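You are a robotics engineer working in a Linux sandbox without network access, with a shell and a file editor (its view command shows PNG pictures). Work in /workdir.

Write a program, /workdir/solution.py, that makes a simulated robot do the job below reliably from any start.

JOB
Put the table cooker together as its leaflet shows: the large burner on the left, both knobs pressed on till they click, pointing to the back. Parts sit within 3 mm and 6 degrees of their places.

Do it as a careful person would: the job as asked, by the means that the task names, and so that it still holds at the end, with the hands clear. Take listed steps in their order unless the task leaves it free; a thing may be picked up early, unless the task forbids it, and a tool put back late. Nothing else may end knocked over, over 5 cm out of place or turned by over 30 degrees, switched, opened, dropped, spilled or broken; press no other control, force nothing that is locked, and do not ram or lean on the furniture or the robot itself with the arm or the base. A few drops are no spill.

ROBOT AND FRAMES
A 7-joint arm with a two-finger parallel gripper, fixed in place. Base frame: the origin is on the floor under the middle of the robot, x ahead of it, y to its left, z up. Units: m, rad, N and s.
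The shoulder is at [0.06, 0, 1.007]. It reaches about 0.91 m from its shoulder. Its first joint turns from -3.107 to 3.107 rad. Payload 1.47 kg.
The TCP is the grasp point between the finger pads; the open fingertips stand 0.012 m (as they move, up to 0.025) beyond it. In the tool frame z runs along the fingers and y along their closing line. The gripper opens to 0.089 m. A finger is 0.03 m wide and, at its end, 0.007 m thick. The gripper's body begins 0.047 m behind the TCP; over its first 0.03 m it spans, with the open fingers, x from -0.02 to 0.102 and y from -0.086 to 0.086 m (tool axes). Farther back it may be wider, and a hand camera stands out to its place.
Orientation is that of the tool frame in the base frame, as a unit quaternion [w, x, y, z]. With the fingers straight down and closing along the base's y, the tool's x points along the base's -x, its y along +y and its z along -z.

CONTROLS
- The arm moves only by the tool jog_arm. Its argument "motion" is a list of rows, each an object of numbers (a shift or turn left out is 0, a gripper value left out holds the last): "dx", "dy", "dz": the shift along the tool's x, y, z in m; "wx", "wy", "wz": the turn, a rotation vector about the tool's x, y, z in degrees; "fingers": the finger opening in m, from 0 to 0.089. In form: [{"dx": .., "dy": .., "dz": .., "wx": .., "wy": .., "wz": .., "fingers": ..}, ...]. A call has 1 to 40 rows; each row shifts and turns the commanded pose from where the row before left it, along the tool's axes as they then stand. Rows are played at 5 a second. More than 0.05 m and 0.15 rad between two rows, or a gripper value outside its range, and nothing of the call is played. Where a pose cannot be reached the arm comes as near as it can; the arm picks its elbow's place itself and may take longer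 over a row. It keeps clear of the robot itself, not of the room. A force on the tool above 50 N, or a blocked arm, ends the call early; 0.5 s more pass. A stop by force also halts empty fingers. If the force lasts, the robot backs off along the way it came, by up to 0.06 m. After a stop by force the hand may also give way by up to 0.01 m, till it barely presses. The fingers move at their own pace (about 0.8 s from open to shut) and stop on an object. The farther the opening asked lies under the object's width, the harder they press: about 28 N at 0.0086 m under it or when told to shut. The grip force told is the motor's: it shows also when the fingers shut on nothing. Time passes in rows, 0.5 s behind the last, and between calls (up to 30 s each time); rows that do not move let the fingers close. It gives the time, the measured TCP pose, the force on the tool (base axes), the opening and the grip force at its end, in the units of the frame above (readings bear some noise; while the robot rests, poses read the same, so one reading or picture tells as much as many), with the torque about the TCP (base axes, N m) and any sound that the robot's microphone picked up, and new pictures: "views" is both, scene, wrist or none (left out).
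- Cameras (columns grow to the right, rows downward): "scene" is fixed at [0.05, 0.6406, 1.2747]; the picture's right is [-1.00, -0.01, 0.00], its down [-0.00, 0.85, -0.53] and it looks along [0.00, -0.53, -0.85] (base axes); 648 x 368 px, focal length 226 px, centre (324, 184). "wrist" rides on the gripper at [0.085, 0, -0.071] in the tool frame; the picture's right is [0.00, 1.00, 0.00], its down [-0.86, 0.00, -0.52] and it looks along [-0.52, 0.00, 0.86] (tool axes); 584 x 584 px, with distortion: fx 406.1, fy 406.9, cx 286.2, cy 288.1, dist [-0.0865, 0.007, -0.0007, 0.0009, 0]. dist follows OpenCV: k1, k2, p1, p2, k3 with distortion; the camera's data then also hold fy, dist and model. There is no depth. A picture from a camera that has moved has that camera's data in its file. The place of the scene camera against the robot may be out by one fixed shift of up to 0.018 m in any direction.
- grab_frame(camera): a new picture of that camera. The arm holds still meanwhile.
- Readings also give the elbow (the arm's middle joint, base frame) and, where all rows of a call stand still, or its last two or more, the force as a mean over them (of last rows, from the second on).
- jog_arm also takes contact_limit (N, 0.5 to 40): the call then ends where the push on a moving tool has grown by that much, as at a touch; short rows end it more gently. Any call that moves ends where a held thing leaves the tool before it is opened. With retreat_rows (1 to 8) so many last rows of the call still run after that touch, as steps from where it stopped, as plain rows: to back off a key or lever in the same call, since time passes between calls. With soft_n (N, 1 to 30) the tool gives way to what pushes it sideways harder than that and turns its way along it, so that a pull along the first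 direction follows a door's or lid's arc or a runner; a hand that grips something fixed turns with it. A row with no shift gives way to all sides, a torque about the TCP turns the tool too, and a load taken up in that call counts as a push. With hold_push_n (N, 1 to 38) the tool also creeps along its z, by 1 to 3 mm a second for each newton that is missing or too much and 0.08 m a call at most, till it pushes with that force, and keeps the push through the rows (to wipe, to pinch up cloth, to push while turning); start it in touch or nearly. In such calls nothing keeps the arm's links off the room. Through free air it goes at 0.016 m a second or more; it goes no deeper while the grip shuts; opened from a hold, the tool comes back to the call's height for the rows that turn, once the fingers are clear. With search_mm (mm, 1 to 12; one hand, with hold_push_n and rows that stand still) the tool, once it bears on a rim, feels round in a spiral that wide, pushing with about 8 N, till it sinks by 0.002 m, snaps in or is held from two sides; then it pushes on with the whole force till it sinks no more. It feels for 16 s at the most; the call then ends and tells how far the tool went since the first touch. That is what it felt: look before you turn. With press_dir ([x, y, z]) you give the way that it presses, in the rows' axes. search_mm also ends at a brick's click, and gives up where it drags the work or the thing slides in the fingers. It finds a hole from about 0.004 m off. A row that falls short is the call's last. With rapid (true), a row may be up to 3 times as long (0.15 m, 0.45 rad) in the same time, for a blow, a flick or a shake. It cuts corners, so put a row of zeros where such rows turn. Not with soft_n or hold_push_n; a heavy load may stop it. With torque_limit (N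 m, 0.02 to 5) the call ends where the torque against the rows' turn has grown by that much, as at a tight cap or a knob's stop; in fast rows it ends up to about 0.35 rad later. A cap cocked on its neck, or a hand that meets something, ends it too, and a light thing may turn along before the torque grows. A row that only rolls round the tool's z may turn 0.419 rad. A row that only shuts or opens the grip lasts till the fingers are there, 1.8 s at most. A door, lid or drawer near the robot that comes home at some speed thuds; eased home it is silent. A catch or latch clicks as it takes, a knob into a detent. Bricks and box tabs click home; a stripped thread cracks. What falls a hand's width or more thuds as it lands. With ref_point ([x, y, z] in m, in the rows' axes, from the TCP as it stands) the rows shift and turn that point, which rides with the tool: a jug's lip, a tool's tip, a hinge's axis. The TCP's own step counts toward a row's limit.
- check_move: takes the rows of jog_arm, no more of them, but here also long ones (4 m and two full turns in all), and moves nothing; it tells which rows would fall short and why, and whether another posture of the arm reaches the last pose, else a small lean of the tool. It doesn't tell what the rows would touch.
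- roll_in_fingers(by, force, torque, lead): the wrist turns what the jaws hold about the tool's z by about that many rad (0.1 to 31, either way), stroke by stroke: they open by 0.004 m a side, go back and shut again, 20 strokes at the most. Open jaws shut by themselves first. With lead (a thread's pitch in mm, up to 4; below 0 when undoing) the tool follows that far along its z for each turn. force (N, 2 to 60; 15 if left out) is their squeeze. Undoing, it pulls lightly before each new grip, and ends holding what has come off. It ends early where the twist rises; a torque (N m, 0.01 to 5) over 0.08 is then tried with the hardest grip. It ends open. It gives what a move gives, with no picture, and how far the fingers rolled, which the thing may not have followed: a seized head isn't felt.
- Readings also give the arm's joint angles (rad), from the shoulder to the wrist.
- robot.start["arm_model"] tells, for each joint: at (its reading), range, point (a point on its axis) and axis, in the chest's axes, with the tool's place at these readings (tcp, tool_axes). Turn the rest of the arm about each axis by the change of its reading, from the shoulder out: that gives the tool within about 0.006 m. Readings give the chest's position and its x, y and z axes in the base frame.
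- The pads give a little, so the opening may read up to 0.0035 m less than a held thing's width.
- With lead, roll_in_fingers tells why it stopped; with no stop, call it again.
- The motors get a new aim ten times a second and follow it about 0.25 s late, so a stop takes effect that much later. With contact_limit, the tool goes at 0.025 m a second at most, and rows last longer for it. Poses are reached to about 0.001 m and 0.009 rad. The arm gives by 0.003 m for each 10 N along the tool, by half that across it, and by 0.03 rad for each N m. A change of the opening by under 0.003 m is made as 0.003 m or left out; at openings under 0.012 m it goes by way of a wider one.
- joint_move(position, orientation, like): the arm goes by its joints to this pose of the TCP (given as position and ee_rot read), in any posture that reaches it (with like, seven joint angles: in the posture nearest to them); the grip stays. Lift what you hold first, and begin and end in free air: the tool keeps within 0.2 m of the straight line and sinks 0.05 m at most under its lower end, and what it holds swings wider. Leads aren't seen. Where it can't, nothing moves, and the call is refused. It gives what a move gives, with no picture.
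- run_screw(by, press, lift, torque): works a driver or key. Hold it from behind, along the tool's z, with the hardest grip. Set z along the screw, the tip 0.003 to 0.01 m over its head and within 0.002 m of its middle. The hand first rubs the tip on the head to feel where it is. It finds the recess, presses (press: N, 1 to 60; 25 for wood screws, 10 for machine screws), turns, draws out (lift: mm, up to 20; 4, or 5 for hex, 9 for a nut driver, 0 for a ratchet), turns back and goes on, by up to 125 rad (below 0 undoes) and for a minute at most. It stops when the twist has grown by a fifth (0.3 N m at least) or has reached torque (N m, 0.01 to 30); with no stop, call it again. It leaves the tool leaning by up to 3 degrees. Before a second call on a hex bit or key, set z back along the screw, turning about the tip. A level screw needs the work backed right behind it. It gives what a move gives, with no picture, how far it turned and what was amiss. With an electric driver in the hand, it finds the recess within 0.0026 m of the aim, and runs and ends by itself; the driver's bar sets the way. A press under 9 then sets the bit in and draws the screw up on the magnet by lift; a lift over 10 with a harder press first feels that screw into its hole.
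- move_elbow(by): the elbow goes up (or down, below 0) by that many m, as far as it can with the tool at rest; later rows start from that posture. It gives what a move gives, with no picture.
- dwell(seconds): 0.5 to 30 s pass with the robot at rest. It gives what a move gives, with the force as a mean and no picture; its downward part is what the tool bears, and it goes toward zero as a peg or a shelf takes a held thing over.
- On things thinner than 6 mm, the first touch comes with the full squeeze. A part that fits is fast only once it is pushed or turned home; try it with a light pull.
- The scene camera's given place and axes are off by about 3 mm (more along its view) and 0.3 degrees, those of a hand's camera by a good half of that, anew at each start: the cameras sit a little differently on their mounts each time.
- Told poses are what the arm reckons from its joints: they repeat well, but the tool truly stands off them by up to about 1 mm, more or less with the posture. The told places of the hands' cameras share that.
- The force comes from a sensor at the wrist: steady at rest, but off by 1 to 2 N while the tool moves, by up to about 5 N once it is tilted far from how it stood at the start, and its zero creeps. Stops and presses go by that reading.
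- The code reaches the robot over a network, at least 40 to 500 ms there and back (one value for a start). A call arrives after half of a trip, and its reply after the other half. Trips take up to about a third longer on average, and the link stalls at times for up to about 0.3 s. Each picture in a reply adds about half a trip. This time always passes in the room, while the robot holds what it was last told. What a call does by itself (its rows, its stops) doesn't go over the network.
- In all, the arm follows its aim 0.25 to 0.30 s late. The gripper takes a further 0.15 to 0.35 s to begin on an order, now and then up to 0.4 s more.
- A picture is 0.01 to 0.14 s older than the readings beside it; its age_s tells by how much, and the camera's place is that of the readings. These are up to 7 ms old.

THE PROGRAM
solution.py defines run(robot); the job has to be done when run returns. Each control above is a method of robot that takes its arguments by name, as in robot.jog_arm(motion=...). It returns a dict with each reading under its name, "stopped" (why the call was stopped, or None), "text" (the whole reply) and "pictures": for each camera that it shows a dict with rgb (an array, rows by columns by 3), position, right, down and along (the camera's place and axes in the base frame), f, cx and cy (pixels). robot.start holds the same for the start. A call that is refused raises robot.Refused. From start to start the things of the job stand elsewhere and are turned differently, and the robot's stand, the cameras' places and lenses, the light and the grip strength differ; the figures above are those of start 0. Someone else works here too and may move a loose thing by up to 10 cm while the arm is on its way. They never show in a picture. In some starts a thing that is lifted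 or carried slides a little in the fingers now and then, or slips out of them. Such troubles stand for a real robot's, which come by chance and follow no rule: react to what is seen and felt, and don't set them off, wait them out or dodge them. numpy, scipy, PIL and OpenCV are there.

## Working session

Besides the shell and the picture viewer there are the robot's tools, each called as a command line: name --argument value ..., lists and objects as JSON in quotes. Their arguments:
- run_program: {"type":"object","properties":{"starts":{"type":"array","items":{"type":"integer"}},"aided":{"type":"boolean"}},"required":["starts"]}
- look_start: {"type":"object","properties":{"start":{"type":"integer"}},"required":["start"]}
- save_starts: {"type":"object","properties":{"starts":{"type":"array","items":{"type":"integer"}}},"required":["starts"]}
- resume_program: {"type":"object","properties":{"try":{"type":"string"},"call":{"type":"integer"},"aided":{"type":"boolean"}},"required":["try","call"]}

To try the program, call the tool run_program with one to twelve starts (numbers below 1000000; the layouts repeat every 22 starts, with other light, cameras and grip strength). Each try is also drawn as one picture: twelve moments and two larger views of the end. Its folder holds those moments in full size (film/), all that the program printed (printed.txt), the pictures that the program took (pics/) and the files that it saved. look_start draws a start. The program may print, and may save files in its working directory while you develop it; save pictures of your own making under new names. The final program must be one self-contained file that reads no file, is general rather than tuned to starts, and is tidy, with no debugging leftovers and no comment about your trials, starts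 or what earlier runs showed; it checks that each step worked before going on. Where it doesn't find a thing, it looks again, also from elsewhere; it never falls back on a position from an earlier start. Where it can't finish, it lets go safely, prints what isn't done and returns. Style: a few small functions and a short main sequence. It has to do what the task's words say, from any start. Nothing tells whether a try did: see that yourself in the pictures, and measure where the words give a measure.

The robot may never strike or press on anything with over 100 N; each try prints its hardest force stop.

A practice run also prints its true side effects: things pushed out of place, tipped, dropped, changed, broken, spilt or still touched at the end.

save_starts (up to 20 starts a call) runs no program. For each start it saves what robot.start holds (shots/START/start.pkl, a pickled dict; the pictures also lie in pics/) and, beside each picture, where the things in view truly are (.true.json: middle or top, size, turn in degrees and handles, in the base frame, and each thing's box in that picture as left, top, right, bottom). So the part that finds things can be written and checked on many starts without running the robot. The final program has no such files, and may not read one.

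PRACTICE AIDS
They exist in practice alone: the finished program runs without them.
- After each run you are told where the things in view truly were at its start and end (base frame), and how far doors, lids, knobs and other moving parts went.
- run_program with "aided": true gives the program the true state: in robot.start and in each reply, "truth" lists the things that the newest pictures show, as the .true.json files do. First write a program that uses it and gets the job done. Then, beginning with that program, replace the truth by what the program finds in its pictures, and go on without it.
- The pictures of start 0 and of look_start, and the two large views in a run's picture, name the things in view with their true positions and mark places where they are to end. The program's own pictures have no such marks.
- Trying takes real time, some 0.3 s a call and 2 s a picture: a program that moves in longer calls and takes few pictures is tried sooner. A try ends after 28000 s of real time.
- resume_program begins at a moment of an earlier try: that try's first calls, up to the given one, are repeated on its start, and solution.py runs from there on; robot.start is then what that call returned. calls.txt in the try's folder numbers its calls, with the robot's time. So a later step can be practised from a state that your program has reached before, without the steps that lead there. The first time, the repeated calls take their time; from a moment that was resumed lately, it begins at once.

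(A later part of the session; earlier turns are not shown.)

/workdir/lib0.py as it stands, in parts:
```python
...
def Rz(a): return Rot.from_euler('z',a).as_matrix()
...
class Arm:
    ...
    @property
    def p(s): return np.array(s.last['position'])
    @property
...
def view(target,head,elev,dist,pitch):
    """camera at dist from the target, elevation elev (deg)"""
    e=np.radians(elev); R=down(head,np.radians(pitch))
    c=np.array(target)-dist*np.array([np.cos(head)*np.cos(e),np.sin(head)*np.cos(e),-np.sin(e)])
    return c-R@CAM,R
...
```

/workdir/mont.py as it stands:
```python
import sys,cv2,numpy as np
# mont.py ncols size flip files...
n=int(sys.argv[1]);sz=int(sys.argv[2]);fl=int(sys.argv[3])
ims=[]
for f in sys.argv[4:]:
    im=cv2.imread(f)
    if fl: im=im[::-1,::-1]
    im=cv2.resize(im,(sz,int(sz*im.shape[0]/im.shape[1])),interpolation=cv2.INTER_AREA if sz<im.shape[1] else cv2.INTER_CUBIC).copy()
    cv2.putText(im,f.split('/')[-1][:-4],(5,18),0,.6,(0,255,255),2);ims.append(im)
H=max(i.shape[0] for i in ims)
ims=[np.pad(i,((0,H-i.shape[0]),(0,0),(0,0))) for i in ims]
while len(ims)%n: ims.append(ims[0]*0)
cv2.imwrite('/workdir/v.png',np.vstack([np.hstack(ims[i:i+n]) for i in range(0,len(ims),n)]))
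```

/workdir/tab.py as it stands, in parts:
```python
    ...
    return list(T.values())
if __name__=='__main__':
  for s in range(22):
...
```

```bash
cd /workdir/runs/007_start8; python3 ../../mont.py 4 480 0 b0.png b2.png b8.png b9.png dish0.png dish2.png scap1.png scap2.png knob0.png knob1.png knob2.png bez1.png lcap1.png lcap2.png sup0.png sup2.png
```

```text
(no output)
```

View /workdir/v.png

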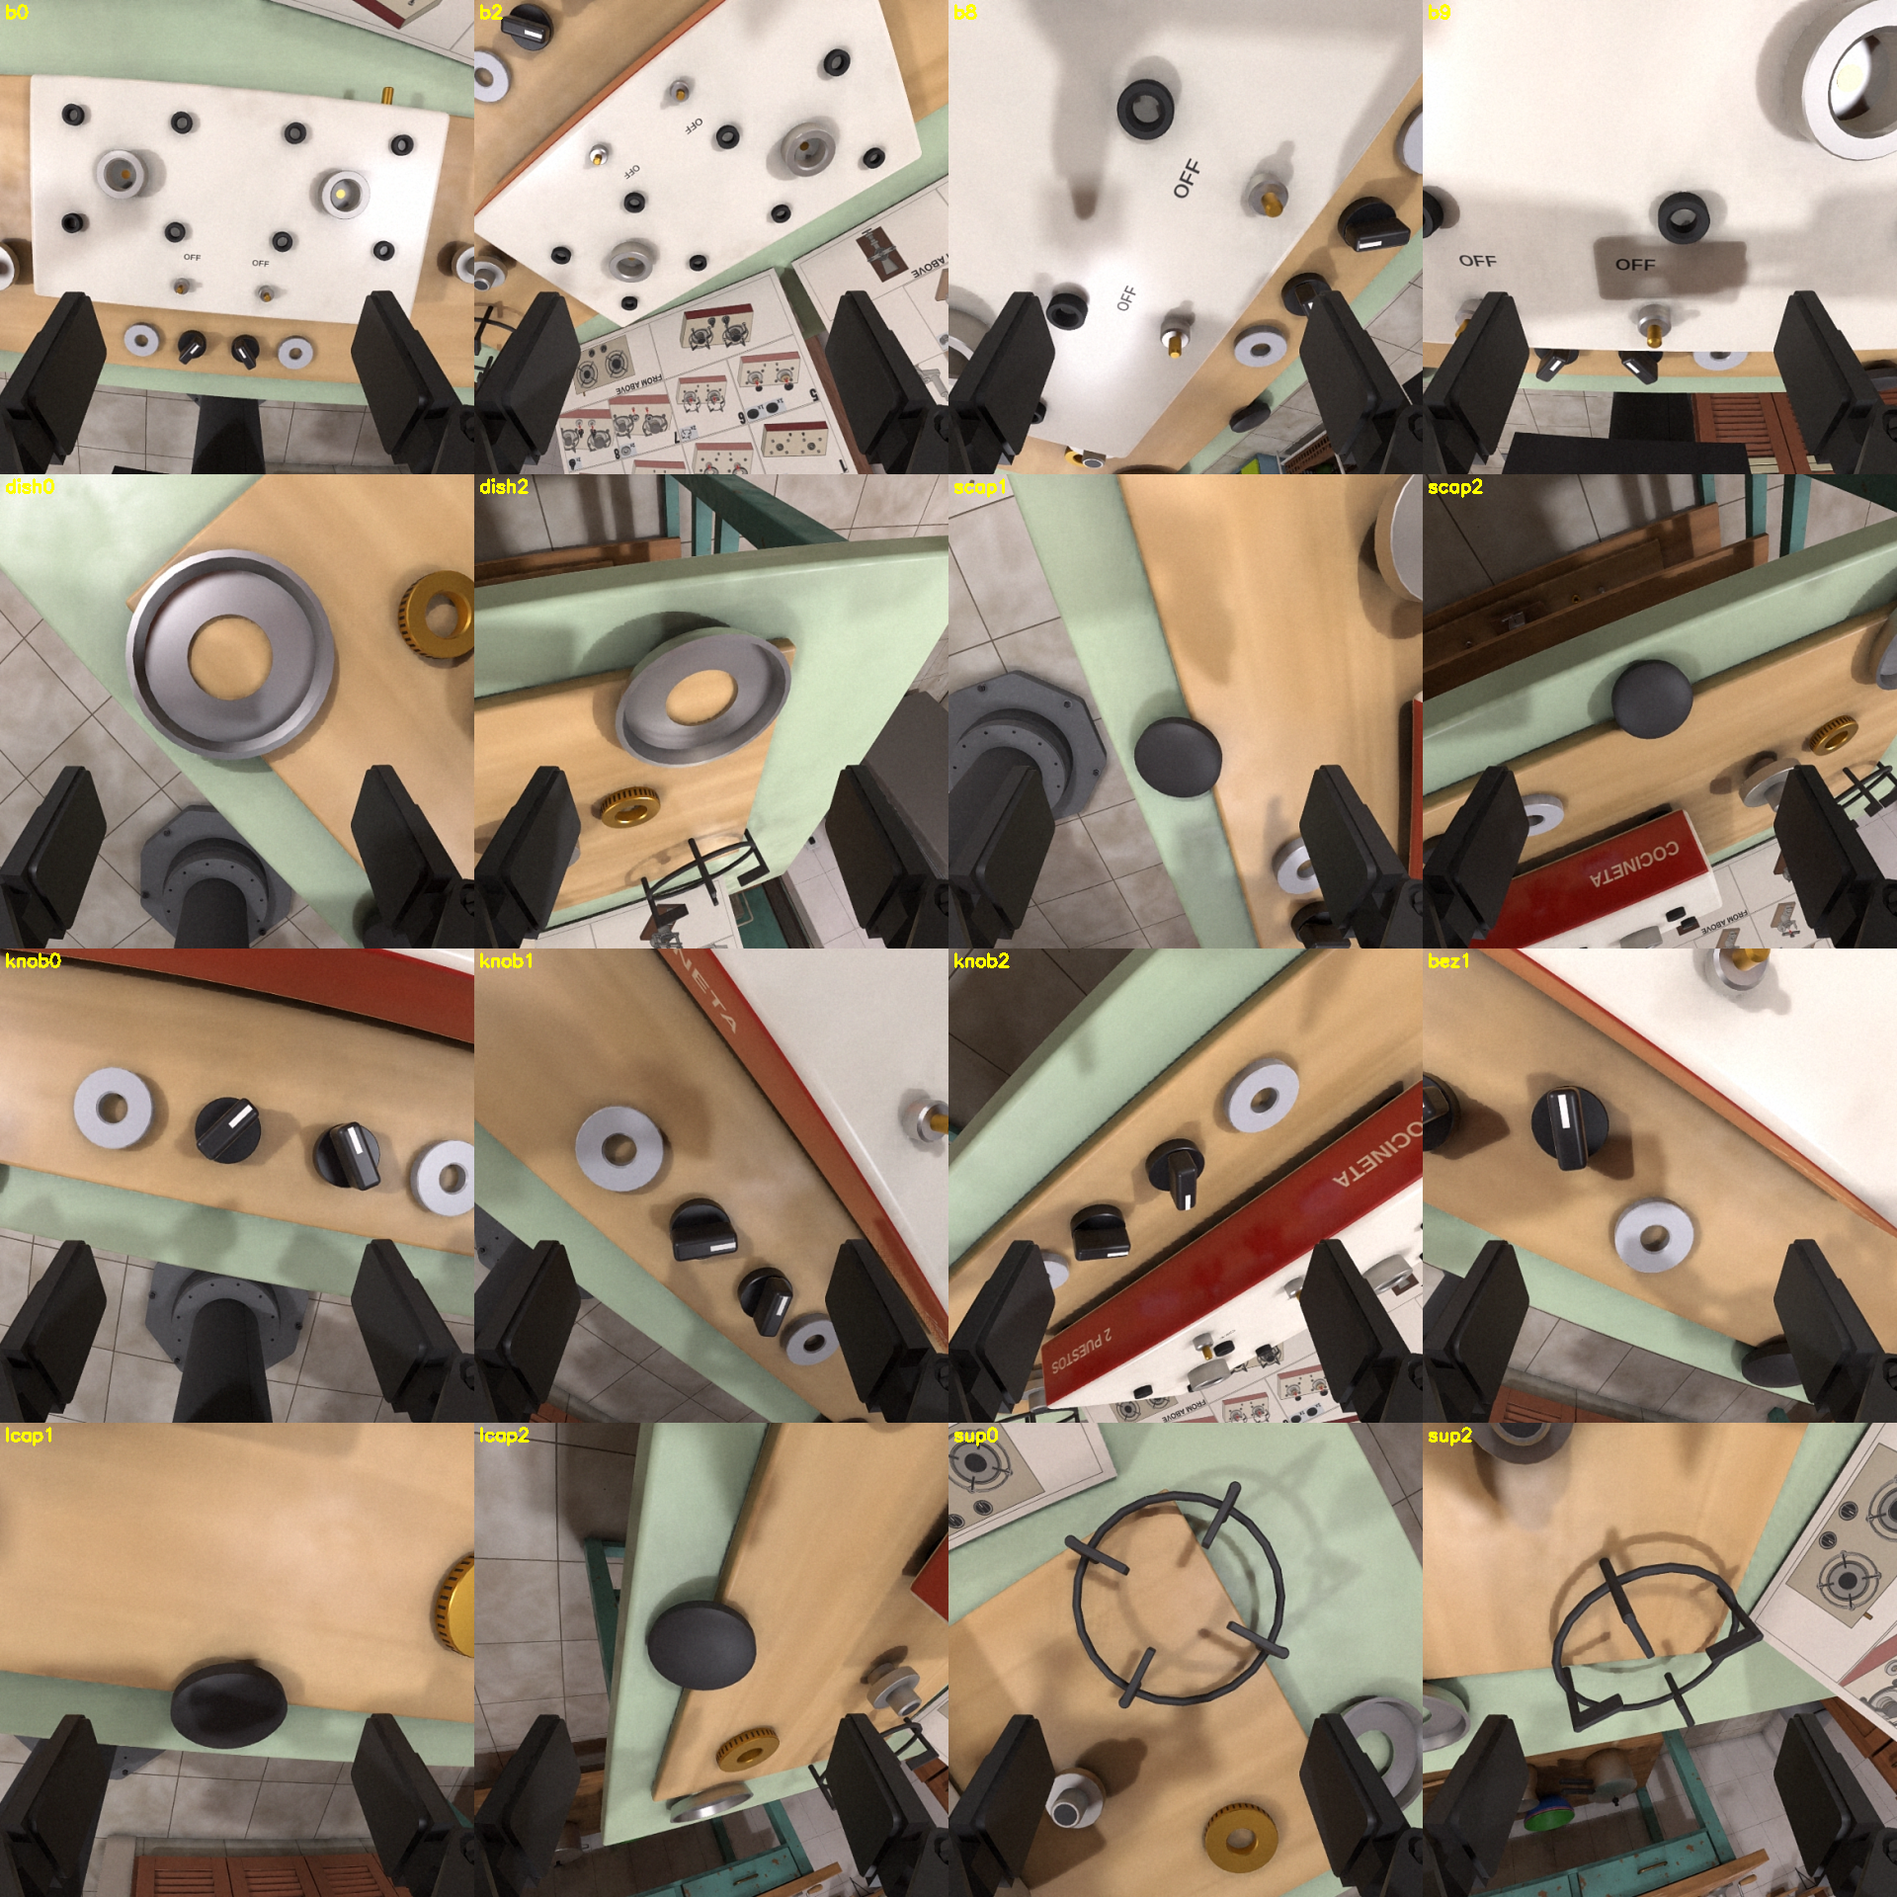

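```bash
cd /workdir; cat > prof.py <<'E'
import numpy as np,cv2,pickle
from lib0 import *
def proj(pic,P):
    d=P-pic['position']; x=d@pic['right']/(d@pic['along']); y=d@pic['down']/(d@pic['along'])
    k1,k2,p1,p2,k3=pic['dist']; r=x*x+y*y; f=1+k1*r+k2*r*r
    return pic['f']*(x*f+2*p1*x*y+p2*(r+2*x*x))+pic['cx'],pic['fy']*(y*f+p1*(r+2*y*y)+2*p2*x*y)+pic['cy']
def plane(fn,c,hw,z0,z1,S):
    pic=pickle.load(open(fn,'rb'))['pic']; c=np.array(c,float)
    d=c-pic['position']; d[2]=0; d/=np.linalg.norm(d); e=np.array([d[1],-d[0],0])
    X,Z=np.meshgrid(np.arange(-hw*S,hw*S)/S,np.arange(z1*S,z0*S,-1)/S)
    u,v=proj(pic,c+X[...,None]*e/1000+Z[...,None]*np.array([0,0,.001]))
    im=cv2.remap(pic['rgb'][...,::-1],u.astype('f4'),v.astype('f4'),cv2.INTER_CUBIC)
    im=(255*(im/255.)**.7).astype('u1'); o=im.copy()
    for x in range(-hw//10*10,hw+1,10): cv2.line(o,((x+hw)*S,0),((x+hw)*S,9999),(255,0,0),1); cv2.putText(im,str(x),((x+hw)*S+2,12),0,.4,(255,0,0),1); cv2.putText(o,str(x),((x+hw)*S+2,12),0,.4,(255,0,0),1)
    for z in range(z0//10*10,z1+1,10): cv2.line(o,(0,(z1-z)*S),(9999,(z1-z)*S),(255,0,0),1); cv2.putText(im,str(z),(2,(z1-z)*S-2),0,.4,(255,0,0),1);cv2.putText(o,str(z),(2,(z1-z)*S-2),0,.4,(255,0,0),1)
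    return cv2.addWeighted(im,.5,o,.5,0)
if __name__=='__main__':
    B=np.array([0.649,0.086,0]); RB=Rz(np.radians(-87)); W=lambda x,y,z:B+RB@[x,y,z]
    r='runs/005_start8/'
    a=[plane(r+'lbase_side.pkl',[.528,.345,.752],35,-10,50,8),plane(r+'sbase_side.pkl',[.612,-.194,.752],35,-10,50,8),plane(r+'lbase_side.pkl',[.521,.414,.752],35,-15,45,8),
    plane(r+'knob_side.pkl',[.466,.043,.752],35,-15,45,8),plane(r+'mountL_side.pkl',W(-.095,.03,.812),35,-15,45,8),plane(r+'spindle_side.pkl',W(-.04,-.07,.812),35,-15,45,8),
    plane(r+'knob_side.pkl',[.469,-.017,.752],35,-20,40,8),plane(r+'lcap_side.pkl',[.43,-.164,.752],35,-25,35,8),plane(r+'sup_side.pkl',[.703,-.326,.752],93,-50,110,3)]
    a=[cv2.resize(x,(560,480)) for x in a]
    cv2.imwrite('v.png',np.vstack([np.hstack(a[i:i+3]) for i in (0,3,6)]))
E
python3 prof.py
```

```text
(no output)
```

View /workdir/v.png

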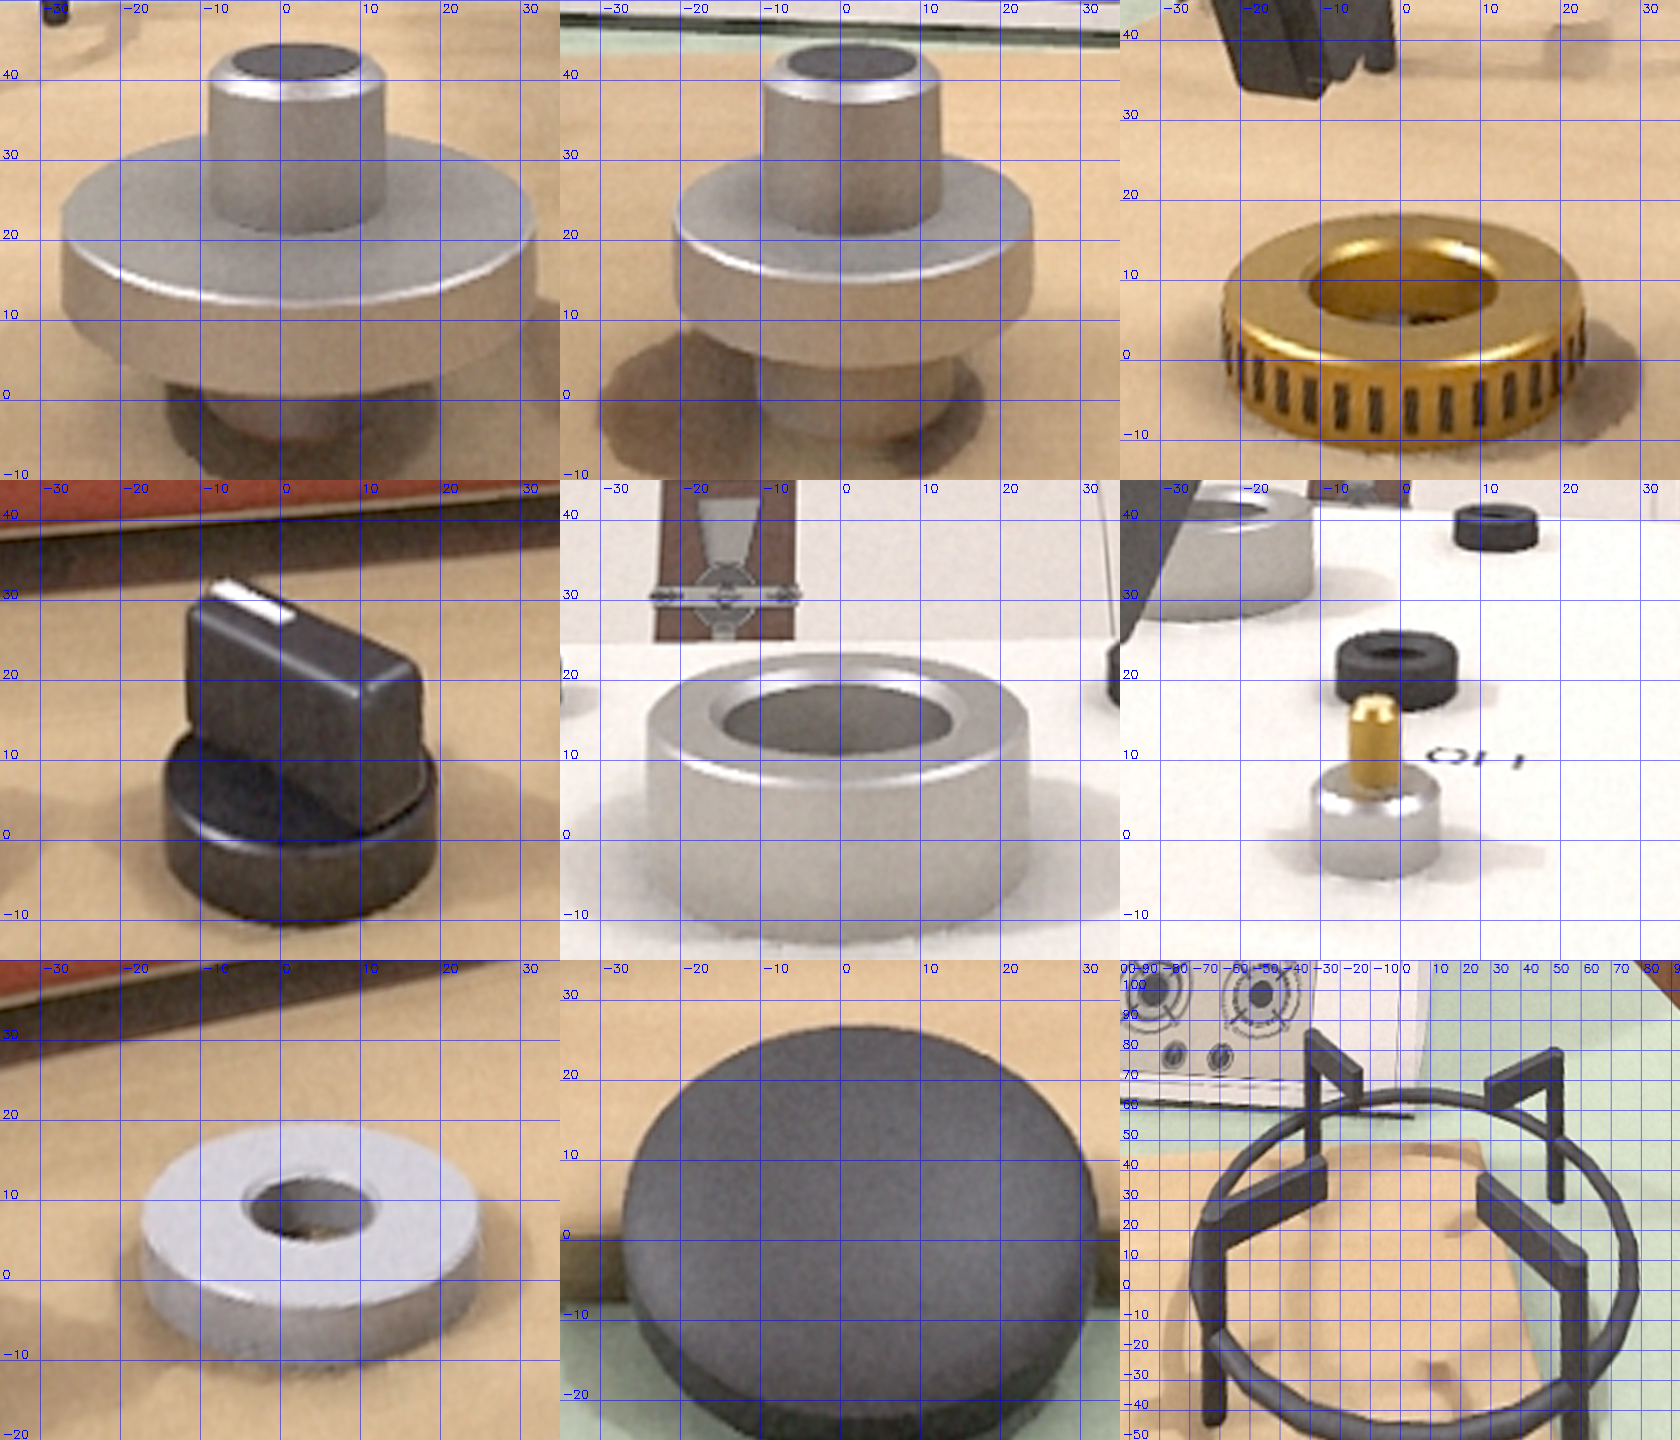

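```bash
cd /workdir; cat > core.py <<'E'
import cv2
import numpy as np
from scipy.spatial.transform import Rotation

MM = 0.001
UP = np.array([0.0, 0.0, 1.0])


def unit(v):
    return v / (np.linalg.norm(v, axis=-1, keepdims=True) + 1e-12)


def turn(vector):
    return Rotation.from_rotvec(vector).as_matrix()


def pose(position=(0, 0, 0), axes=np.eye(3)):
    T = np.eye(4)
    T[:3, :3], T[:3, 3] = axes, position
    return T


def apply(T, points):
    return np.asarray(points) @ T[:3, :3].T + T[:3, 3]


inv = np.linalg.inv


class Solid:
    def __init__(self, rings=(), boxes=(), step=3.0):
        self.rings = np.array([(*r, 0, 0)[:7] for r in rings], float).reshape(-1, 7) * MM
        self.boxes = np.array(boxes, float).reshape(-1, 7) * MM
        rows = []
        self.ids = []
        for i, (r0, r1, z0, z1, fillet, x, y) in enumerate(self.rings):
            for r in {round(r1 - fillet, 6), round(r0 + fillet if r0 > 0 else r1 - fillet, 6)}:
                a = np.linspace(0, 2 * np.pi, int(np.clip(2 * np.pi * r / (step * MM), 24, 96)), endpoint=False)
                for z in {round(z0 + fillet, 6), round(z1 - fillet, 6)}:
                    rows += [(x + r * c, y + r * s, z, -s, c, 0, fillet) for c, s in zip(np.cos(a), np.sin(a))]
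                    self.ids += [('ring', i, round((r + fillet * np.sign(r - (r0 + r1) / 2)) / MM, 1), round((z + fillet * np.sign(z - (z0 + z1) / 2)) / MM, 1))] * len(a)
        for i, box in enumerate(self.boxes):
            ends = np.round([box[0:6:2] + box[6], box[1:6:2] - box[6]], 6).T
            for k in range(3):
                along = np.linspace(*ends[k], int(np.ptp(ends[k]) / (step * MM)) + 2)[1:-1]
                for p in np.stack(np.meshgrid(*[along if j == k else np.unique(ends[j]) for j in range(3)]), -1).reshape(-1, 3):
                    rows.append((*p, *np.eye(3)[k], box[6]))
                    self.ids.append(('box', i, k))
        rows = np.array(rows)
        self.spine, self.tangent, self.fillet = rows[:, :3], rows[:, 3:6], rows[:, 6:]
        self.centre = (self.spine.min(0) + self.spine.max(0)) / 2

    def distance(self, p):
        x, y, z = p[..., 0], p[..., 1], p[..., 2]
        best = np.full(x.shape, np.inf)
        for r0, r1, z0, z1, fillet, cx, cy in self.rings:
            r = np.hypot(x - cx, y - cy)
            a = (np.maximum(r - r1, r0 - r) if r0 > 0 else r - r1) + fillet
            b = np.maximum(z - z1, z0 - z) + fillet
            best = np.minimum(best, np.hypot(np.maximum(a, 0), np.maximum(b, 0)) + np.minimum(np.maximum(a, b), 0) - fillet)
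        for box in self.boxes:
            q = np.maximum(p - box[1:6:2], box[0:6:2] - p) + box[6]
            best = np.minimum(best, np.linalg.norm(np.maximum(q, 0), axis=-1) + np.minimum(q.max(-1), 0) - box[6])
        return best

    def outline(self, eye):
        ray = np.tile(unit(eye - self.spine), (2, 1))
        tangent = np.tile(self.tangent, (2, 1))
        normal = unit(np.cross(tangent, ray)) * np.repeat([1, -1], len(self.spine))[:, None]
        points = np.tile(self.spine, (2, 1)) + normal * np.tile(self.fillet, (2, 1))
        seen = np.arange(len(points))
        for steps in ([-2, 0, 2], [-5, 1, 4, 6, 9, 12, 15], np.arange(18, 70, 3)):
            probes = (points + 0.3 * MM * normal)[seen, None] + ray[seen, None] * (np.array(steps) * MM)[:, None]
            seen = seen[self.distance(probes).min(1) > 0]
        self.seen = seen % len(self.spine)
        return points[seen], normal[seen], tangent[seen]


class View:
    def __init__(self, picture, mount=np.eye(4)):
        self.told = pose(picture["position"], Rotation.from_matrix(np.column_stack([picture[k] for k in ("right", "down", "along")])).as_matrix())
        self.pose = self.told @ mount
        self.focal = np.array([picture["f"], picture.get("fy", picture["f"])])
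        self.middle = np.array([picture["cx"], picture["cy"]])
        self.dist = np.array(picture.get("dist", np.zeros(5)), float)
        self.rgb = cv2.GaussianBlur(np.asarray(picture["rgb"], np.float32), (0, 0), 0.8)

    @property
    def eye(self):
        return self.pose[:3, 3]

    def project(self, points):
        q = (points - self.eye) @ self.pose[:3, :3]
        x, y = np.moveaxis(np.clip(q[..., :2] / np.maximum(q[..., 2:], 1e-4), -1.3, 1.3), -1, 0)
        k1, k2, p1, p2, k3 = self.dist
        r = x * x + y * y
        f = 1 + r * (k1 + r * (k2 + r * k3))
        return np.stack([x * f + 2 * p1 * x * y + p2 * (r + 2 * x * x), y * f + p1 * (r + 2 * y * y) + 2 * p2 * x * y], -1) * self.focal + self.middle

    def sample(self, uv, image=None):
        uv = uv.astype(np.float32)
        return cv2.remap(self.rgb if image is None else image, uv[..., 0], uv[..., 1], cv2.INTER_LINEAR, borderMode=cv2.BORDER_REPLICATE)

    def inside(self, uv, margin=4):
        return ((uv > margin) & (uv < np.array(self.rgb.shape[1::-1]) - 1 - margin)).all(-1)


def match(view, points, normal, tangent, reach):
    uv = view.project(points)
    along = unit(view.project(points + MM * tangent) - uv)
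    across = along[:, ::-1] * [1, -1]
    scale = ((view.project(points + MM * normal) - uv) * across).sum(1) / MM
    across *= np.sign(scale)[:, None]
    scale = np.abs(scale)
    s = np.arange(-np.ceil(reach) - 2, np.ceil(reach) + 2.1, 0.5)
    lines = uv[:, None] + s[:, None] * across[:, None]
    colour = sum(view.sample(lines + k * along[:, None]) for k in (-1.2, 0, 1.2)) / 3
    slope = np.linalg.norm(colour[:, 4:] - colour[:, :-4], axis=-1) / 2
    s = s[2:-2]
    peak = (slope[:, 1:-1] >= slope[:, 2:]) & (slope[:, 1:-1] > slope[:, :-2])
    merit = peak * np.sqrt(slope[:, 1:-1]) * np.exp(-0.5 * (s[1:-1] / reach) ** 2)
    k = merit.argmax(1) + 1
    a, b, c = (slope[np.arange(len(k)), k + j] for j in (-1, 0, 1))
    miss = s[k] + 0.25 * np.clip((a - c) / np.minimum(a - 2 * b + c, -1e-6), -1, 1)
    weight = (merit.max(1) > 0) * view.inside(uv) * b * b / (b * b + 36)
    return miss, scale, weight
E
cat > geo.py <<'E'
from core import *
import pickle,collections
def load(n,r='runs/007_start8/'):
    d=pickle.load(open(r+n+'.pkl','rb')); v=View(d['pic']); v.name=n; return v
def fingermask(v,uv):
    return ~((uv[:,1]>345)&((uv[:,0]<140)|(uv[:,0]>425)))
def obs(S,T,v,reach):
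    p,n,t=S.outline(apply(inv(T),v.eye)); ids=S.seen
    P=apply(T,p);N=n@T[:3,:3].T;Tn=t@T[:3,:3].T
    m,sc,w=match(v,P,N,Tn,reach); w=w*fingermask(v,v.project(P))
    w=w/(1+(m/(reach/3))**2)**2
    return P,N,m,sc,w,p,n,ids
def draw(S,T,v,size=480,pad=15):
    p,n,t=S.outline(apply(inv(T),v.eye)); uv=v.project(apply(T,p)); uv=uv[v.inside(uv)]
    c=(uv.min(0)+uv.max(0))/2;h=np.ptp(uv,axis=0).max()/2+pad;k=size/2/h
    im=cv2.warpAffine(v.rgb[...,::-1],np.array([[k,0,size/2-k*c[0]],[0,k,size/2-k*c[1]]]),(size,size),flags=cv2.INTER_CUBIC).clip(0,255)
    im=(255*(im/255)**.75).astype('u1')
    for q in (uv-c)*k+size/2: cv2.circle(im,tuple(np.round(q*8).astype(int)),8,(255,0,255),-1,cv2.LINE_AA,3)
    return im
def sheet(ims,n,fn='v.png'):
    ims=list(ims)
    while len(ims)%n: ims.append(ims[0]*0)
    cv2.imwrite(fn,np.vstack([np.hstack(ims[i:i+n]) for i in range(0,len(ims),n)]))
def report(S,T,views,reach=2.5):
    D=collections.defaultdict(list)
    for v in views:
        P,N,m,sc,w,p,n,ids=obs(S,T,v,reach)
        for i,k in enumerate(ids):
            key=S.ids[k]
            if key[0]=='ring':
                rh=unit(np.r_[p[i,:2]-S.rings[key[1],5:7],0]); D[key].append((n[i]@rh,n[i,2],m[i]/sc[i]*1000,w[i]))
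            else:
                nn=n[i]; key=(*key,tuple(np.round(S.spine[k]*1000,1)[[j for j in range(3) if j!=key[2]]].tolist()));j=[j for j in range(3) if j!=key[2]]
                D[key].append((nn[j[0]],nn[j[1]],m[i]/sc[i]*1000,w[i]))
    for key in sorted(D):
        a=np.array(D[key]);W=a[:,3:]; 
        if W.sum()<4: continue
        x=np.linalg.solve(a[:,:2].T@(W*a[:,:2])+.5*np.eye(2),a[:,:2].T@(W[:,0]*a[:,2]))
        print('  ',[float(k) if isinstance(k,np.floating) else k for k in key],'n=%d/%d'%(W.sum(),len(W)),'d',x.round(2),'mean n',(a[:,:2]*W).sum(0).round(0),'mean %.2f'%((a[:,2]*W[:,0]).sum()/W.sum()))
E
cat > geo1.py <<'E'
from geo import *
from scipy.optimize import least_squares
V=[load('b%d'%i) for i in range(12)]
TB=pose([.649,.086,.812],turn(UP*np.radians(-87)))
G=Solid([(4.5,9,0,7,1)],step=1.5)
C=np.array([(sx*.095+dx*.0495,.027+dy*.0495,0) for sx in(-1,1) for dx in(-1,1) for dy in (-1,1)])
# coarse: blob centres
for v in V[:1]:
    g=v.rgb.mean(2); n,l,st,ce=cv2.connectedComponentsWithStats(cv2.morphologyEx((g<90).astype('u1'),cv2.MORPH_CLOSE,np.ones((15,15))))
    for s,c in zip(st,ce):
        if 200<s[4]<1200:
            x=cv2.undistortPoints(c.reshape(1,1,2),np.array([[v.focal[0],0,v.middle[0]],[0,v.focal[1],v.middle[1]],[0,0,1]]),v.dist)[0,0]
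            d=v.pose[:3,:3]@np.r_[x,1]; print(s[4],(apply(inv(TB),v.eye+d*(.815-v.eye[2])/d[2])*1000).round(1))
E
python3 geo1.py
```

```text
850 [113.4 174.1   3. ]
562 [-151.2   60.8    3. ]
536 [-51.9  61.6   3. ]
532 [49.6 62.2  3. ]
526 [148.5  62.8   3. ]
539 [-103.6    7.4    3. ]
543 [-149.5  -38.4    3. ]
470 [-51.2 -37.8   3. ]
464 [ 50.2 -37.1   3. ]
452 [149.1 -36.4   3. ]
522 [ -75.8 -144.9    3. ]
1128 [ -27.7 -153.5    3. ]
1121 [  27.7 -153.1    3. ]
368 [  77.9 -144.2    3. ]
377 [ -87.8 -328.8    3. ]
```

```bash
cd /workdir; cat > geo2.py <<'E'
from geo import *
V=[load('b%d'%i) for i in range(12)]
TB=pose([.649,.086,.812],turn(UP*np.radians(-87)))@pose([0,.0124,0])
def body(sp=(40,-95),g=49.5):
    return Solid([(4.5,9,0,6,1,sx*100+dx*g,dy*g) for sx in(-1,1) for dx in(-1,1) for dy in (-1,1)],step=1.5)
S=body(); M=np.eye(4)
def tw(x): return pose(x[:3],turn(x[3:]))
for reach in (8,6,4,4,3,3,2.5,2.5,2.5):
    H=np.diag([1/.01**2]*2+[1/.01**2]+[1/.0001**2]*2+[1/.1**2]+[1/.005**2]*3+[1/.01**2]*3);g=np.zeros(12);E=[]
    for v in V:
        v.pose=v.told@M
        P,N,m,sc,w,*_=obs(S,TB,v,reach)
        Nb=N@TB[:3,:3];Pb=apply(inv(TB),P);Nc=N@v.pose[:3,:3];Pc=apply(inv(v.pose),P)
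        J=np.c_[Nb,np.cross(Pb,Nb),-Nc,-np.cross(Pc,Nc)]*sc[:,None]
        H+=J.T@(J*w[:,None]);g+=J.T@(w*m);E.append(np.sqrt((w*m*m).sum()/w.sum()))
    x=np.linalg.solve(H,g);TB=TB@tw(x[:6]);M=M@tw(x[6:])
print(TB[:3,3],np.degrees(np.arctan2(TB[1,0],TB[0,0])),M[:3,3]*1000,np.degrees(Rotation.from_matrix(M[:3,:3]).as_rotvec()),np.round(E,2))
for v in V: v.pose=v.told@M
pickle.dump((TB,M),open('cal8.pkl','wb'))
def fitT(S,T,views,free,reaches=(8,6,4,3,3,2.5,2.5,2.5)):
    for reach in reaches:
        H=np.diag([1/.01**2 if f else 1e14 for f in free[:3]]+[1/.2**2 if f else 1e14 for f in free[3:]]);g=np.zeros(6)
        for v in views:
            P,N,m,sc,w,p,n,_=obs(S,T,v,reach)
            J=np.c_[n,np.cross(p,n)]*sc[:,None];H+=J.T@(J*w[:,None]);g+=J.T@(w*m)
        T=T@tw(np.linalg.solve(H,g))
    return T
if __name__=='__main__':
    G=Solid([(4.5,9,0,6,1)],step=1.5)
    for r in S.rings:
        T=fitT(G,TB@pose([*r[5:7],0]),V,[1,1,1,0,0,0],(3,2.5,2.5)); print((apply(inv(TB),T[:3,3])*1000).round(2))
    report(G,T,V)
    ims=[draw(G,T,V[10])]
    for v in V: 
        T=fitT(S,TB,[v],[1,1,0,0,0,0],(3,2.5,2.5));print(v.name,(apply(inv(TB),T[:3,3])*1000).round(2),end='; ')
    print()
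    for sx in (-1,1):
        Mo=Solid([(13.5,22,0,16,.5)],step=1.5)
        T=fitT(Mo,TB@pose([sx*.1,0,0]),V,[1,1,0,0,0,0]);print('mount',(apply(inv(TB),T[:3,3])*1000).round(2));report(Mo,T,V)
        ims.append(draw(Mo,T,V[6 if sx<0 else 10]))
        Sp=Solid([(0,7,0,8,1),(0,3,0,22,.7)],step=1.5)
        T=fitT(Sp,TB@pose([sx*.04,-.095,0]),V,[1,1,0,0,0,0],(12,10,8,6,4,3,3,2.5));print('spindle',(apply(inv(TB),T[:3,3])*1000).round(2));report(Sp,T,V)
        ims+=[draw(Sp,T,V[k],pad=25) for k in ((7,8,6) if sx<0 else (9,11))]
    sheet(ims,4)
E
python3 geo2.py
```

```text
[0.66190702 0.08566886 0.81372588] -86.83022591728907 [-0.37602849  0.0638215  -1.11759036] [0.14741006 0.40782913 0.29760778] [0.44 0.45 0.39 0.56 0.41 0.41 0.62 0.62 0.68 0.74 0.69 0.66]
[-149.15  -49.63    0.42]
[-1.4921e+02  4.9490e+01  9.0000e-02]
[-50.41 -49.51   0.29]
[-5.042e+01  4.943e+01  1.000e-02]
[ 50.43 -49.51   0.29]
[5.046e+01 4.948e+01 2.000e-02]
[149.27 -49.43   0.37]
[ 1.496e+02  4.951e+01 -5.000e-02]
   ['ring', 0, 4.5, 0.0] n=26/92 d [nan nan] mean n [-22. -14.] mean nan
   ['ring', 0, 4.5, 6.0] n=19/115 d [nan nan] mean n [-17.   9.] mean nan
   ['ring', 0, 9.0, 0.0] n=60/222 d [nan nan] mean n [ 54. -20.] mean nan
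   ['ring', 0, 9.0, 6.0] n=45/244 d [nan nan] mean n [41. 13.] mean nan
b0 [0.13 0.35 0.  ]; b1 [ 0.22 -0.33 -0.  ]; b2 [ 0.2   0.06 -0.  ]; b3 [-0.23 -0.18  0.  ]; b4 [-0.06 -0.05 -0.  ]; b5 [-0.1  -0.03 -0.  ]; b6 [-0.05  0.06  0.  ]; b7 [-0.22  0.51  0.  ]; b8 [-0.11  0.01 -0.  ]; b9 [-0.    0.01  0.  ]; b10 [ 0.16 -0.02 -0.  ]; b11 [-0.18  0.13  0.  ]; 
mount [-99.83  -0.21   0.  ]
   ['ring', 0, 13.5, 0.0] n=30/242 d [-0.08 -0.13] mean n [-28.  -9.] mean 0.12
   ['ring', 0, 13.5, 16.0] n=65/323 d [ 0.12 -0.11] mean n [-59.  24.] mean -0.15
   ['ring', 0, 22.0, 0.0] n=117/530 d [-0.12  0.04] mean n [106. -37.] mean -0.12
   ['ring', 0, 22.0, 16.0] n=140/683 d [-0.17  0.02] mean n [122.  54.] mean -0.14
spindle [-39.97 -95.93   0.  ]
   ['ring', 0, 7.0, 0.0] n=17/169 d [0.02 0.18] mean n [16. -4.] mean -0.03
   ['ring', 0, 7.0, 8.0] n=14/147 d [-0.02  0.03] mean n [14.  3.] mean -0.01
   ['ring', 1, 3.0, 22.0] n=16/187 d [-0.11  0.17] mean n [15.  5.] mean -0.06
mount [ 9.983e+01 -9.000e-02 -0.000e+00]
   ['ring', 0, 13.5, 0.0] n=49/314 d [nan nan] mean n [-46. -14.] mean nan
   ['ring', 0, 13.5, 16.0] n=74/308 d [nan nan] mean n [-67.  29.] mean nan
   ['ring', 0, 22.0, 0.0] n=92/466 d [nan nan] mean n [ 85. -28.] mean nan
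   ['ring', 0, 22.0, 16.0] n=200/733 d [nan nan] mean n [183.  62.] mean nan
spindle [ 40.2  -96.13   0.  ]
   ['ring', 0, 7.0, 0.0] n=23/169 d [0.03 0.14] mean n [22. -6.] mean -0.01
   ['ring', 0, 7.0, 8.0] n=16/142 d [ 0.09 -0.1 ] mean n [16.  3.] mean 0.06
   ['ring', 1, 3.0, 22.0] n=21/185 d [-0.04  0.16] mean n [20.  4.] mean -0.00/workdir/geo.py:31: RuntimeWarning: divide by zero encountered in scalar divide
  rh=unit(np.r_[p[i,:2]-S.rings[key[1],5:7],0]); D[key].append((n[i]@rh,n[i,2],m[i]/sc[i]*1000,w[i]))
/workdir/geo.py:38: RuntimeWarning: invalid value encountered in multiply
  x=np.linalg.solve(a[:,:2].T@(W*a[:,:2])+.5*np.eye(2),a[:,:2].T@(W[:,0]*a[:,2]))
/workdir/geo.py:39: RuntimeWarning: invalid value encountered in multiply
  print('  ',[float(k) if isinstance(k,np.floating) else k for k in key],'n=%d/%d'%(W.sum(),len(W)),'d',x.round(2),'mean n',(a[:,:2]*W).sum(0).round(0),'mean %.2f'%((a[:,2]*W[:,0]).sum()/W.sum()))
```

View /workdir/v.png

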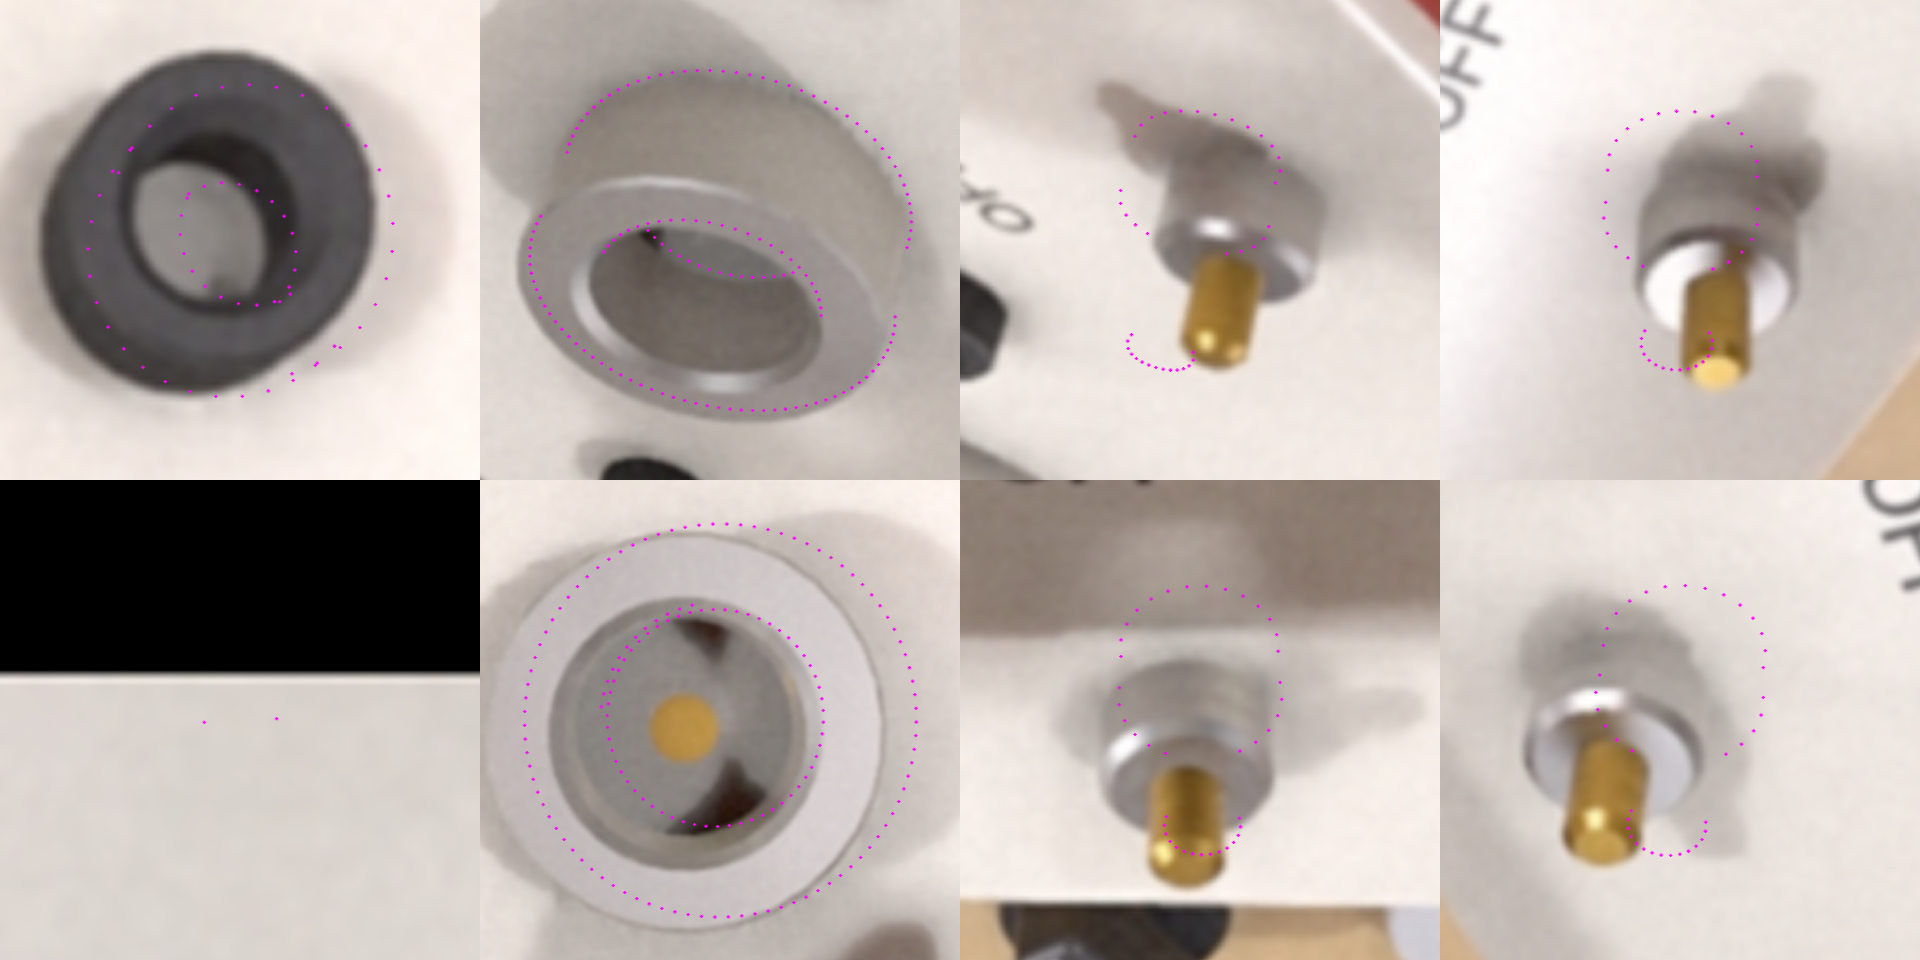

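```bash
cd /workdir; python3 - <<'E'
s=open('core.py').read()
s=s.replace("peak * np.sqrt(slope[:, 1:-1]) * np.exp","peak * slope[:, 1:-1] * np.exp")
s=s.replace("    def sample(self","""    def rays(self, uv):
        K = np.array([[self.focal[0], 0, self.middle[0]], [0, self.focal[1], self.middle[1]], [0, 0, 1]])
        xy = cv2.undistortPoints(np.array(uv, float).reshape(-1, 1, 2), K, self.dist)[:, 0]
        return unit(np.c_[xy, np.ones(len(xy))] @ self.pose[:3, :3].T)

    def sample(self""")
open('core.py','w').write(s)
s=open('geo.py').read()
s=s.replace("w=w/(1+(m/(reach/3))**2)**2","w=w/(1+(m/(reach/2))**2); sc=np.maximum(sc,1)")
open('geo.py','w').write(s)
E
cat > geo2.py <<'E'
from geo import *
from scipy.optimize import least_squares
V=[load('b%d'%i) for i in range(12)]
TB=pose([.649,.086,.812],turn(UP*np.radians(-87)))@pose([0,.0124,0])
C=np.array([(sx*100+dx*49.5,dy*49.5,3) for sx in(-1,1) for dx in(-1,1) for dy in (-1,1)])*MM
def tw(x): return pose(x[:3],turn(x[3:]))
O=[]
for v in V:
    g=v.rgb.mean(2)
    for k,c in enumerate(apply(TB,C)):
        uv=v.project(c);r=.009*406/np.linalg.norm(c-v.eye)
        if not v.inside(uv,r*1.9) or (uv[1]>340-r and (uv[0]<150+r or uv[0]>420-r)): continue
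        h=int(r*1.9);w=cv2.resize(cv2.getRectSubPix(g,(2*h+1,2*h+1),tuple(uv)),None,fx=4,fy=4,interpolation=cv2.INTER_CUBIC)
        cs,_=cv2.findContours((w<np.percentile(w,5)*.6+np.percentile(w,55)*.4).astype('u1'),cv2.RETR_EXTERNAL,cv2.CHAIN_APPROX_NONE)
        m=cv2.moments(cv2.convexHull(max(cs,key=cv2.contourArea)))
        O.append((v,k,uv+(np.array([m['m10'],m['m01']])/m['m00']+.5)/4-.5-h))
def res(x):
    T=TB@tw([*x[:3],0,0,x[3]]);M=tw(x[4:10])
    for v in V:v.pose=v.told@M
    Cc=np.array([(sx*(.1+x[10])+dx*(.0495+x[11]),dy*(.0495+x[11]),.003) for sx in(-1,1) for dx in(-1,1) for dy in (-1,1)])
    return np.concatenate([v.project(apply(T,Cc[k]))-uv for v,k,uv in O])
r=least_squares(res,np.zeros(12),loss='soft_l1',x_scale=.001);x=r.x
TB=TB@tw([*x[:3],0,0,x[3]]);M=tw(x[4:10]);e=res(x).reshape(-1,2)
print(TB[:3,3],np.degrees(np.arctan2(TB[1,0],TB[0,0])),M[:3,3]*1000,np.degrees(x[7:10]),x[10:]*1000,e.std(0))
for v in V: print(v.name,e[[o[0] is v for o in O]].mean(0).round(2),end='; ')
pickle.dump((TB,M),open('cal8.pkl','wb'))
E
python3 geo2.py
cat >> geo.py <<'E'
def tw(x): return pose(x[:3],turn(x[3:]))
def fitT(S,T,views,free,reaches=(8,6,4,3,3,2.5,2.5,2.5)):
    for reach in reaches:
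        H=np.diag([1/.01**2 if f else 1e14 for f in free[:3]]+[1/.2**2 if f else 1e14 for f in free[3:]]);g=np.zeros(6)
        for v in views:
            P,N,m,sc,w,p,n,_=obs(S,T,v,reach)
            J=np.c_[n,np.cross(p,n)]*sc[:,None];H+=J.T@(J*w[:,None]);g+=J.T@(w*m)
        T=T@tw(np.linalg.solve(H,g))
    return T
E
cat > geo3.py <<'E'
from geo import *
np.set_printoptions(suppress=True)
V=[load('b%d'%i) for i in range(12)];TB,M=pickle.load(open('cal8.pkl','rb'))
for v in V:v.pose=v.told@M
G=Solid([(4.5,9,0,6,1)],step=1.5)
T=fitT(G,TB@pose([.0505,-.0495,0]),V,[1,1,0,0,0,0],(4,3,2.5,2.5)); print((apply(inv(TB),T[:3,3])*1000).round(2))
report(G,T,V,3)
ims=[draw(G,T,V[9]),draw(G,T,V[7])]
for sx in (-1,1):
    Mo=Solid([(13.5,23,0,16,.5)],step=1.5)
    T=fitT(Mo,TB@pose([sx*.1,0,0]),V,[1,1,0,0,0,0]);print('mount',(apply(inv(TB),T[:3,3])*1000).round(2));report(Mo,T,V,4)
    ims.append(draw(Mo,T,V[6 if sx<0 else 10]))
    Sp=Solid([(0,7,0,8,1),(0,3,0,21,.7)],step=1.5)
    T=fitT(Sp,TB@pose([sx*.04,-.1,0]),V,[1,1,0,0,0,0],(12,10,8,6,4,3,3,2.5));print('spindle',(apply(inv(TB),T[:3,3])*1000).round(2));report(Sp,T,V,4)
    ims+=[draw(Sp,T,V[k],pad=25) for k in ((7,8) if sx<0 else (9,11))]
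sheet(ims,4)
E
python3 geo3.py
```

```text
[0.66058129 0.08560706 0.8185415 ] -86.653833795334 [ 0.05001415 -1.1669545   3.63973832] [-0.34097157  0.34046076  0.1360906 ] [-3.13788818 -1.55124594] [4.19987088 4.03314385]
b0 [0.79 1.65]; b1 [0.86 4.37]; b2 [0.09 4.25]; b3 [1.75 4.02]; b4 [0.61 2.37]; b5 [-2.4  3.2]; b6 [-2.44  8.95]; b7 [-5.53  9.28]; b8 [3.68 1.37]; b9 [5.37 9.99]; b10 [ 2.13 -0.35]; b11 [ 3.81 18.03]; [ 48.99 -48.11   0.  ]
   ['ring', 0, 4.5, 0.0] n=86/135 d [-0.04 -0.27] mean n [-82. -25.] mean 0.12
   ['ring', 0, 4.5, 6.0] n=90/135 d [-0.05 -0.04] mean n [-84.  26.] mean 0.04
   ['ring', 0, 9.0, 0.0] n=155/220 d [ 0.   -0.05] mean n [146. -38.] mean 0.01
   ['ring', 0, 9.0, 6.0] n=182/265 d [0.08 0.34] mean n [170.  44.] mean 0.16
mount [-98.82  -0.21  -0.  ]
   ['ring', 0, 13.5, 0.0] n=61/234 d [ 0.69 -1.85] mean n [-56. -19.] mean -0.04
   ['ring', 0, 13.5, 16.0] n=123/321 d [ 0.34 -0.55] mean n [-104.   48.] mean -0.48
   ['ring', 0, 23.0, 0.0] n=208/546 d [-0.41  0.04] mean n [177. -81.] mean -0.37
   ['ring', 0, 23.0, 16.0] n=176/718 d [-0.62 -0.99] mean n [151.  61.] mean -0.85
spindle [-40.06 -98.98  -0.  ]
   ['ring', 0, 7.0, 0.0] n=87/169 d [ 0.06 -0.67] mean n [ 82. -21.] mean 0.22
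   ['ring', 0, 7.0, 8.0] n=81/149 d [-0.21 -0.09] mean n [76. 21.] mean -0.22
   ['ring', 1, 3.0, 21.0] n=44/184 d [-0.32 -1.87] mean n [43.  6.] mean -0.57
mount [98.21  0.45 -0.  ]
   ['ring', 0, 13.5, 0.0] n=94/305 d [ 0.34 -2.16] mean n [-89. -25.] mean 0.25
   ['ring', 0, 13.5, 16.0] n=113/301 d [ 0.13 -1.42] mean n [-103.   35.] mean -0.54
   ['ring', 0, 23.0, 0.0] n=159/478 d [-0.45  0.14] mean n [142. -55.] mean -0.45
   ['ring', 0, 23.0, 16.0] n=168/767 d [-0.72 -0.93] mean n [153.  48.] mean -0.91
spindle [ 39.65 -98.87  -0.  ]
   ['ring', 0, 7.0, 0.0] n=92/168 d [ 0.04 -0.53] mean n [ 87. -25.] mean 0.19
   ['ring', 0, 7.0, 8.0] n=98/144 d [-0.3 -0. ] mean n [92. 25.] mean -0.28
   ['ring', 1, 3.0, 21.0] n=63/182 d [-0.25 -1.01] mean n [60. 13.] mean -0.41
```

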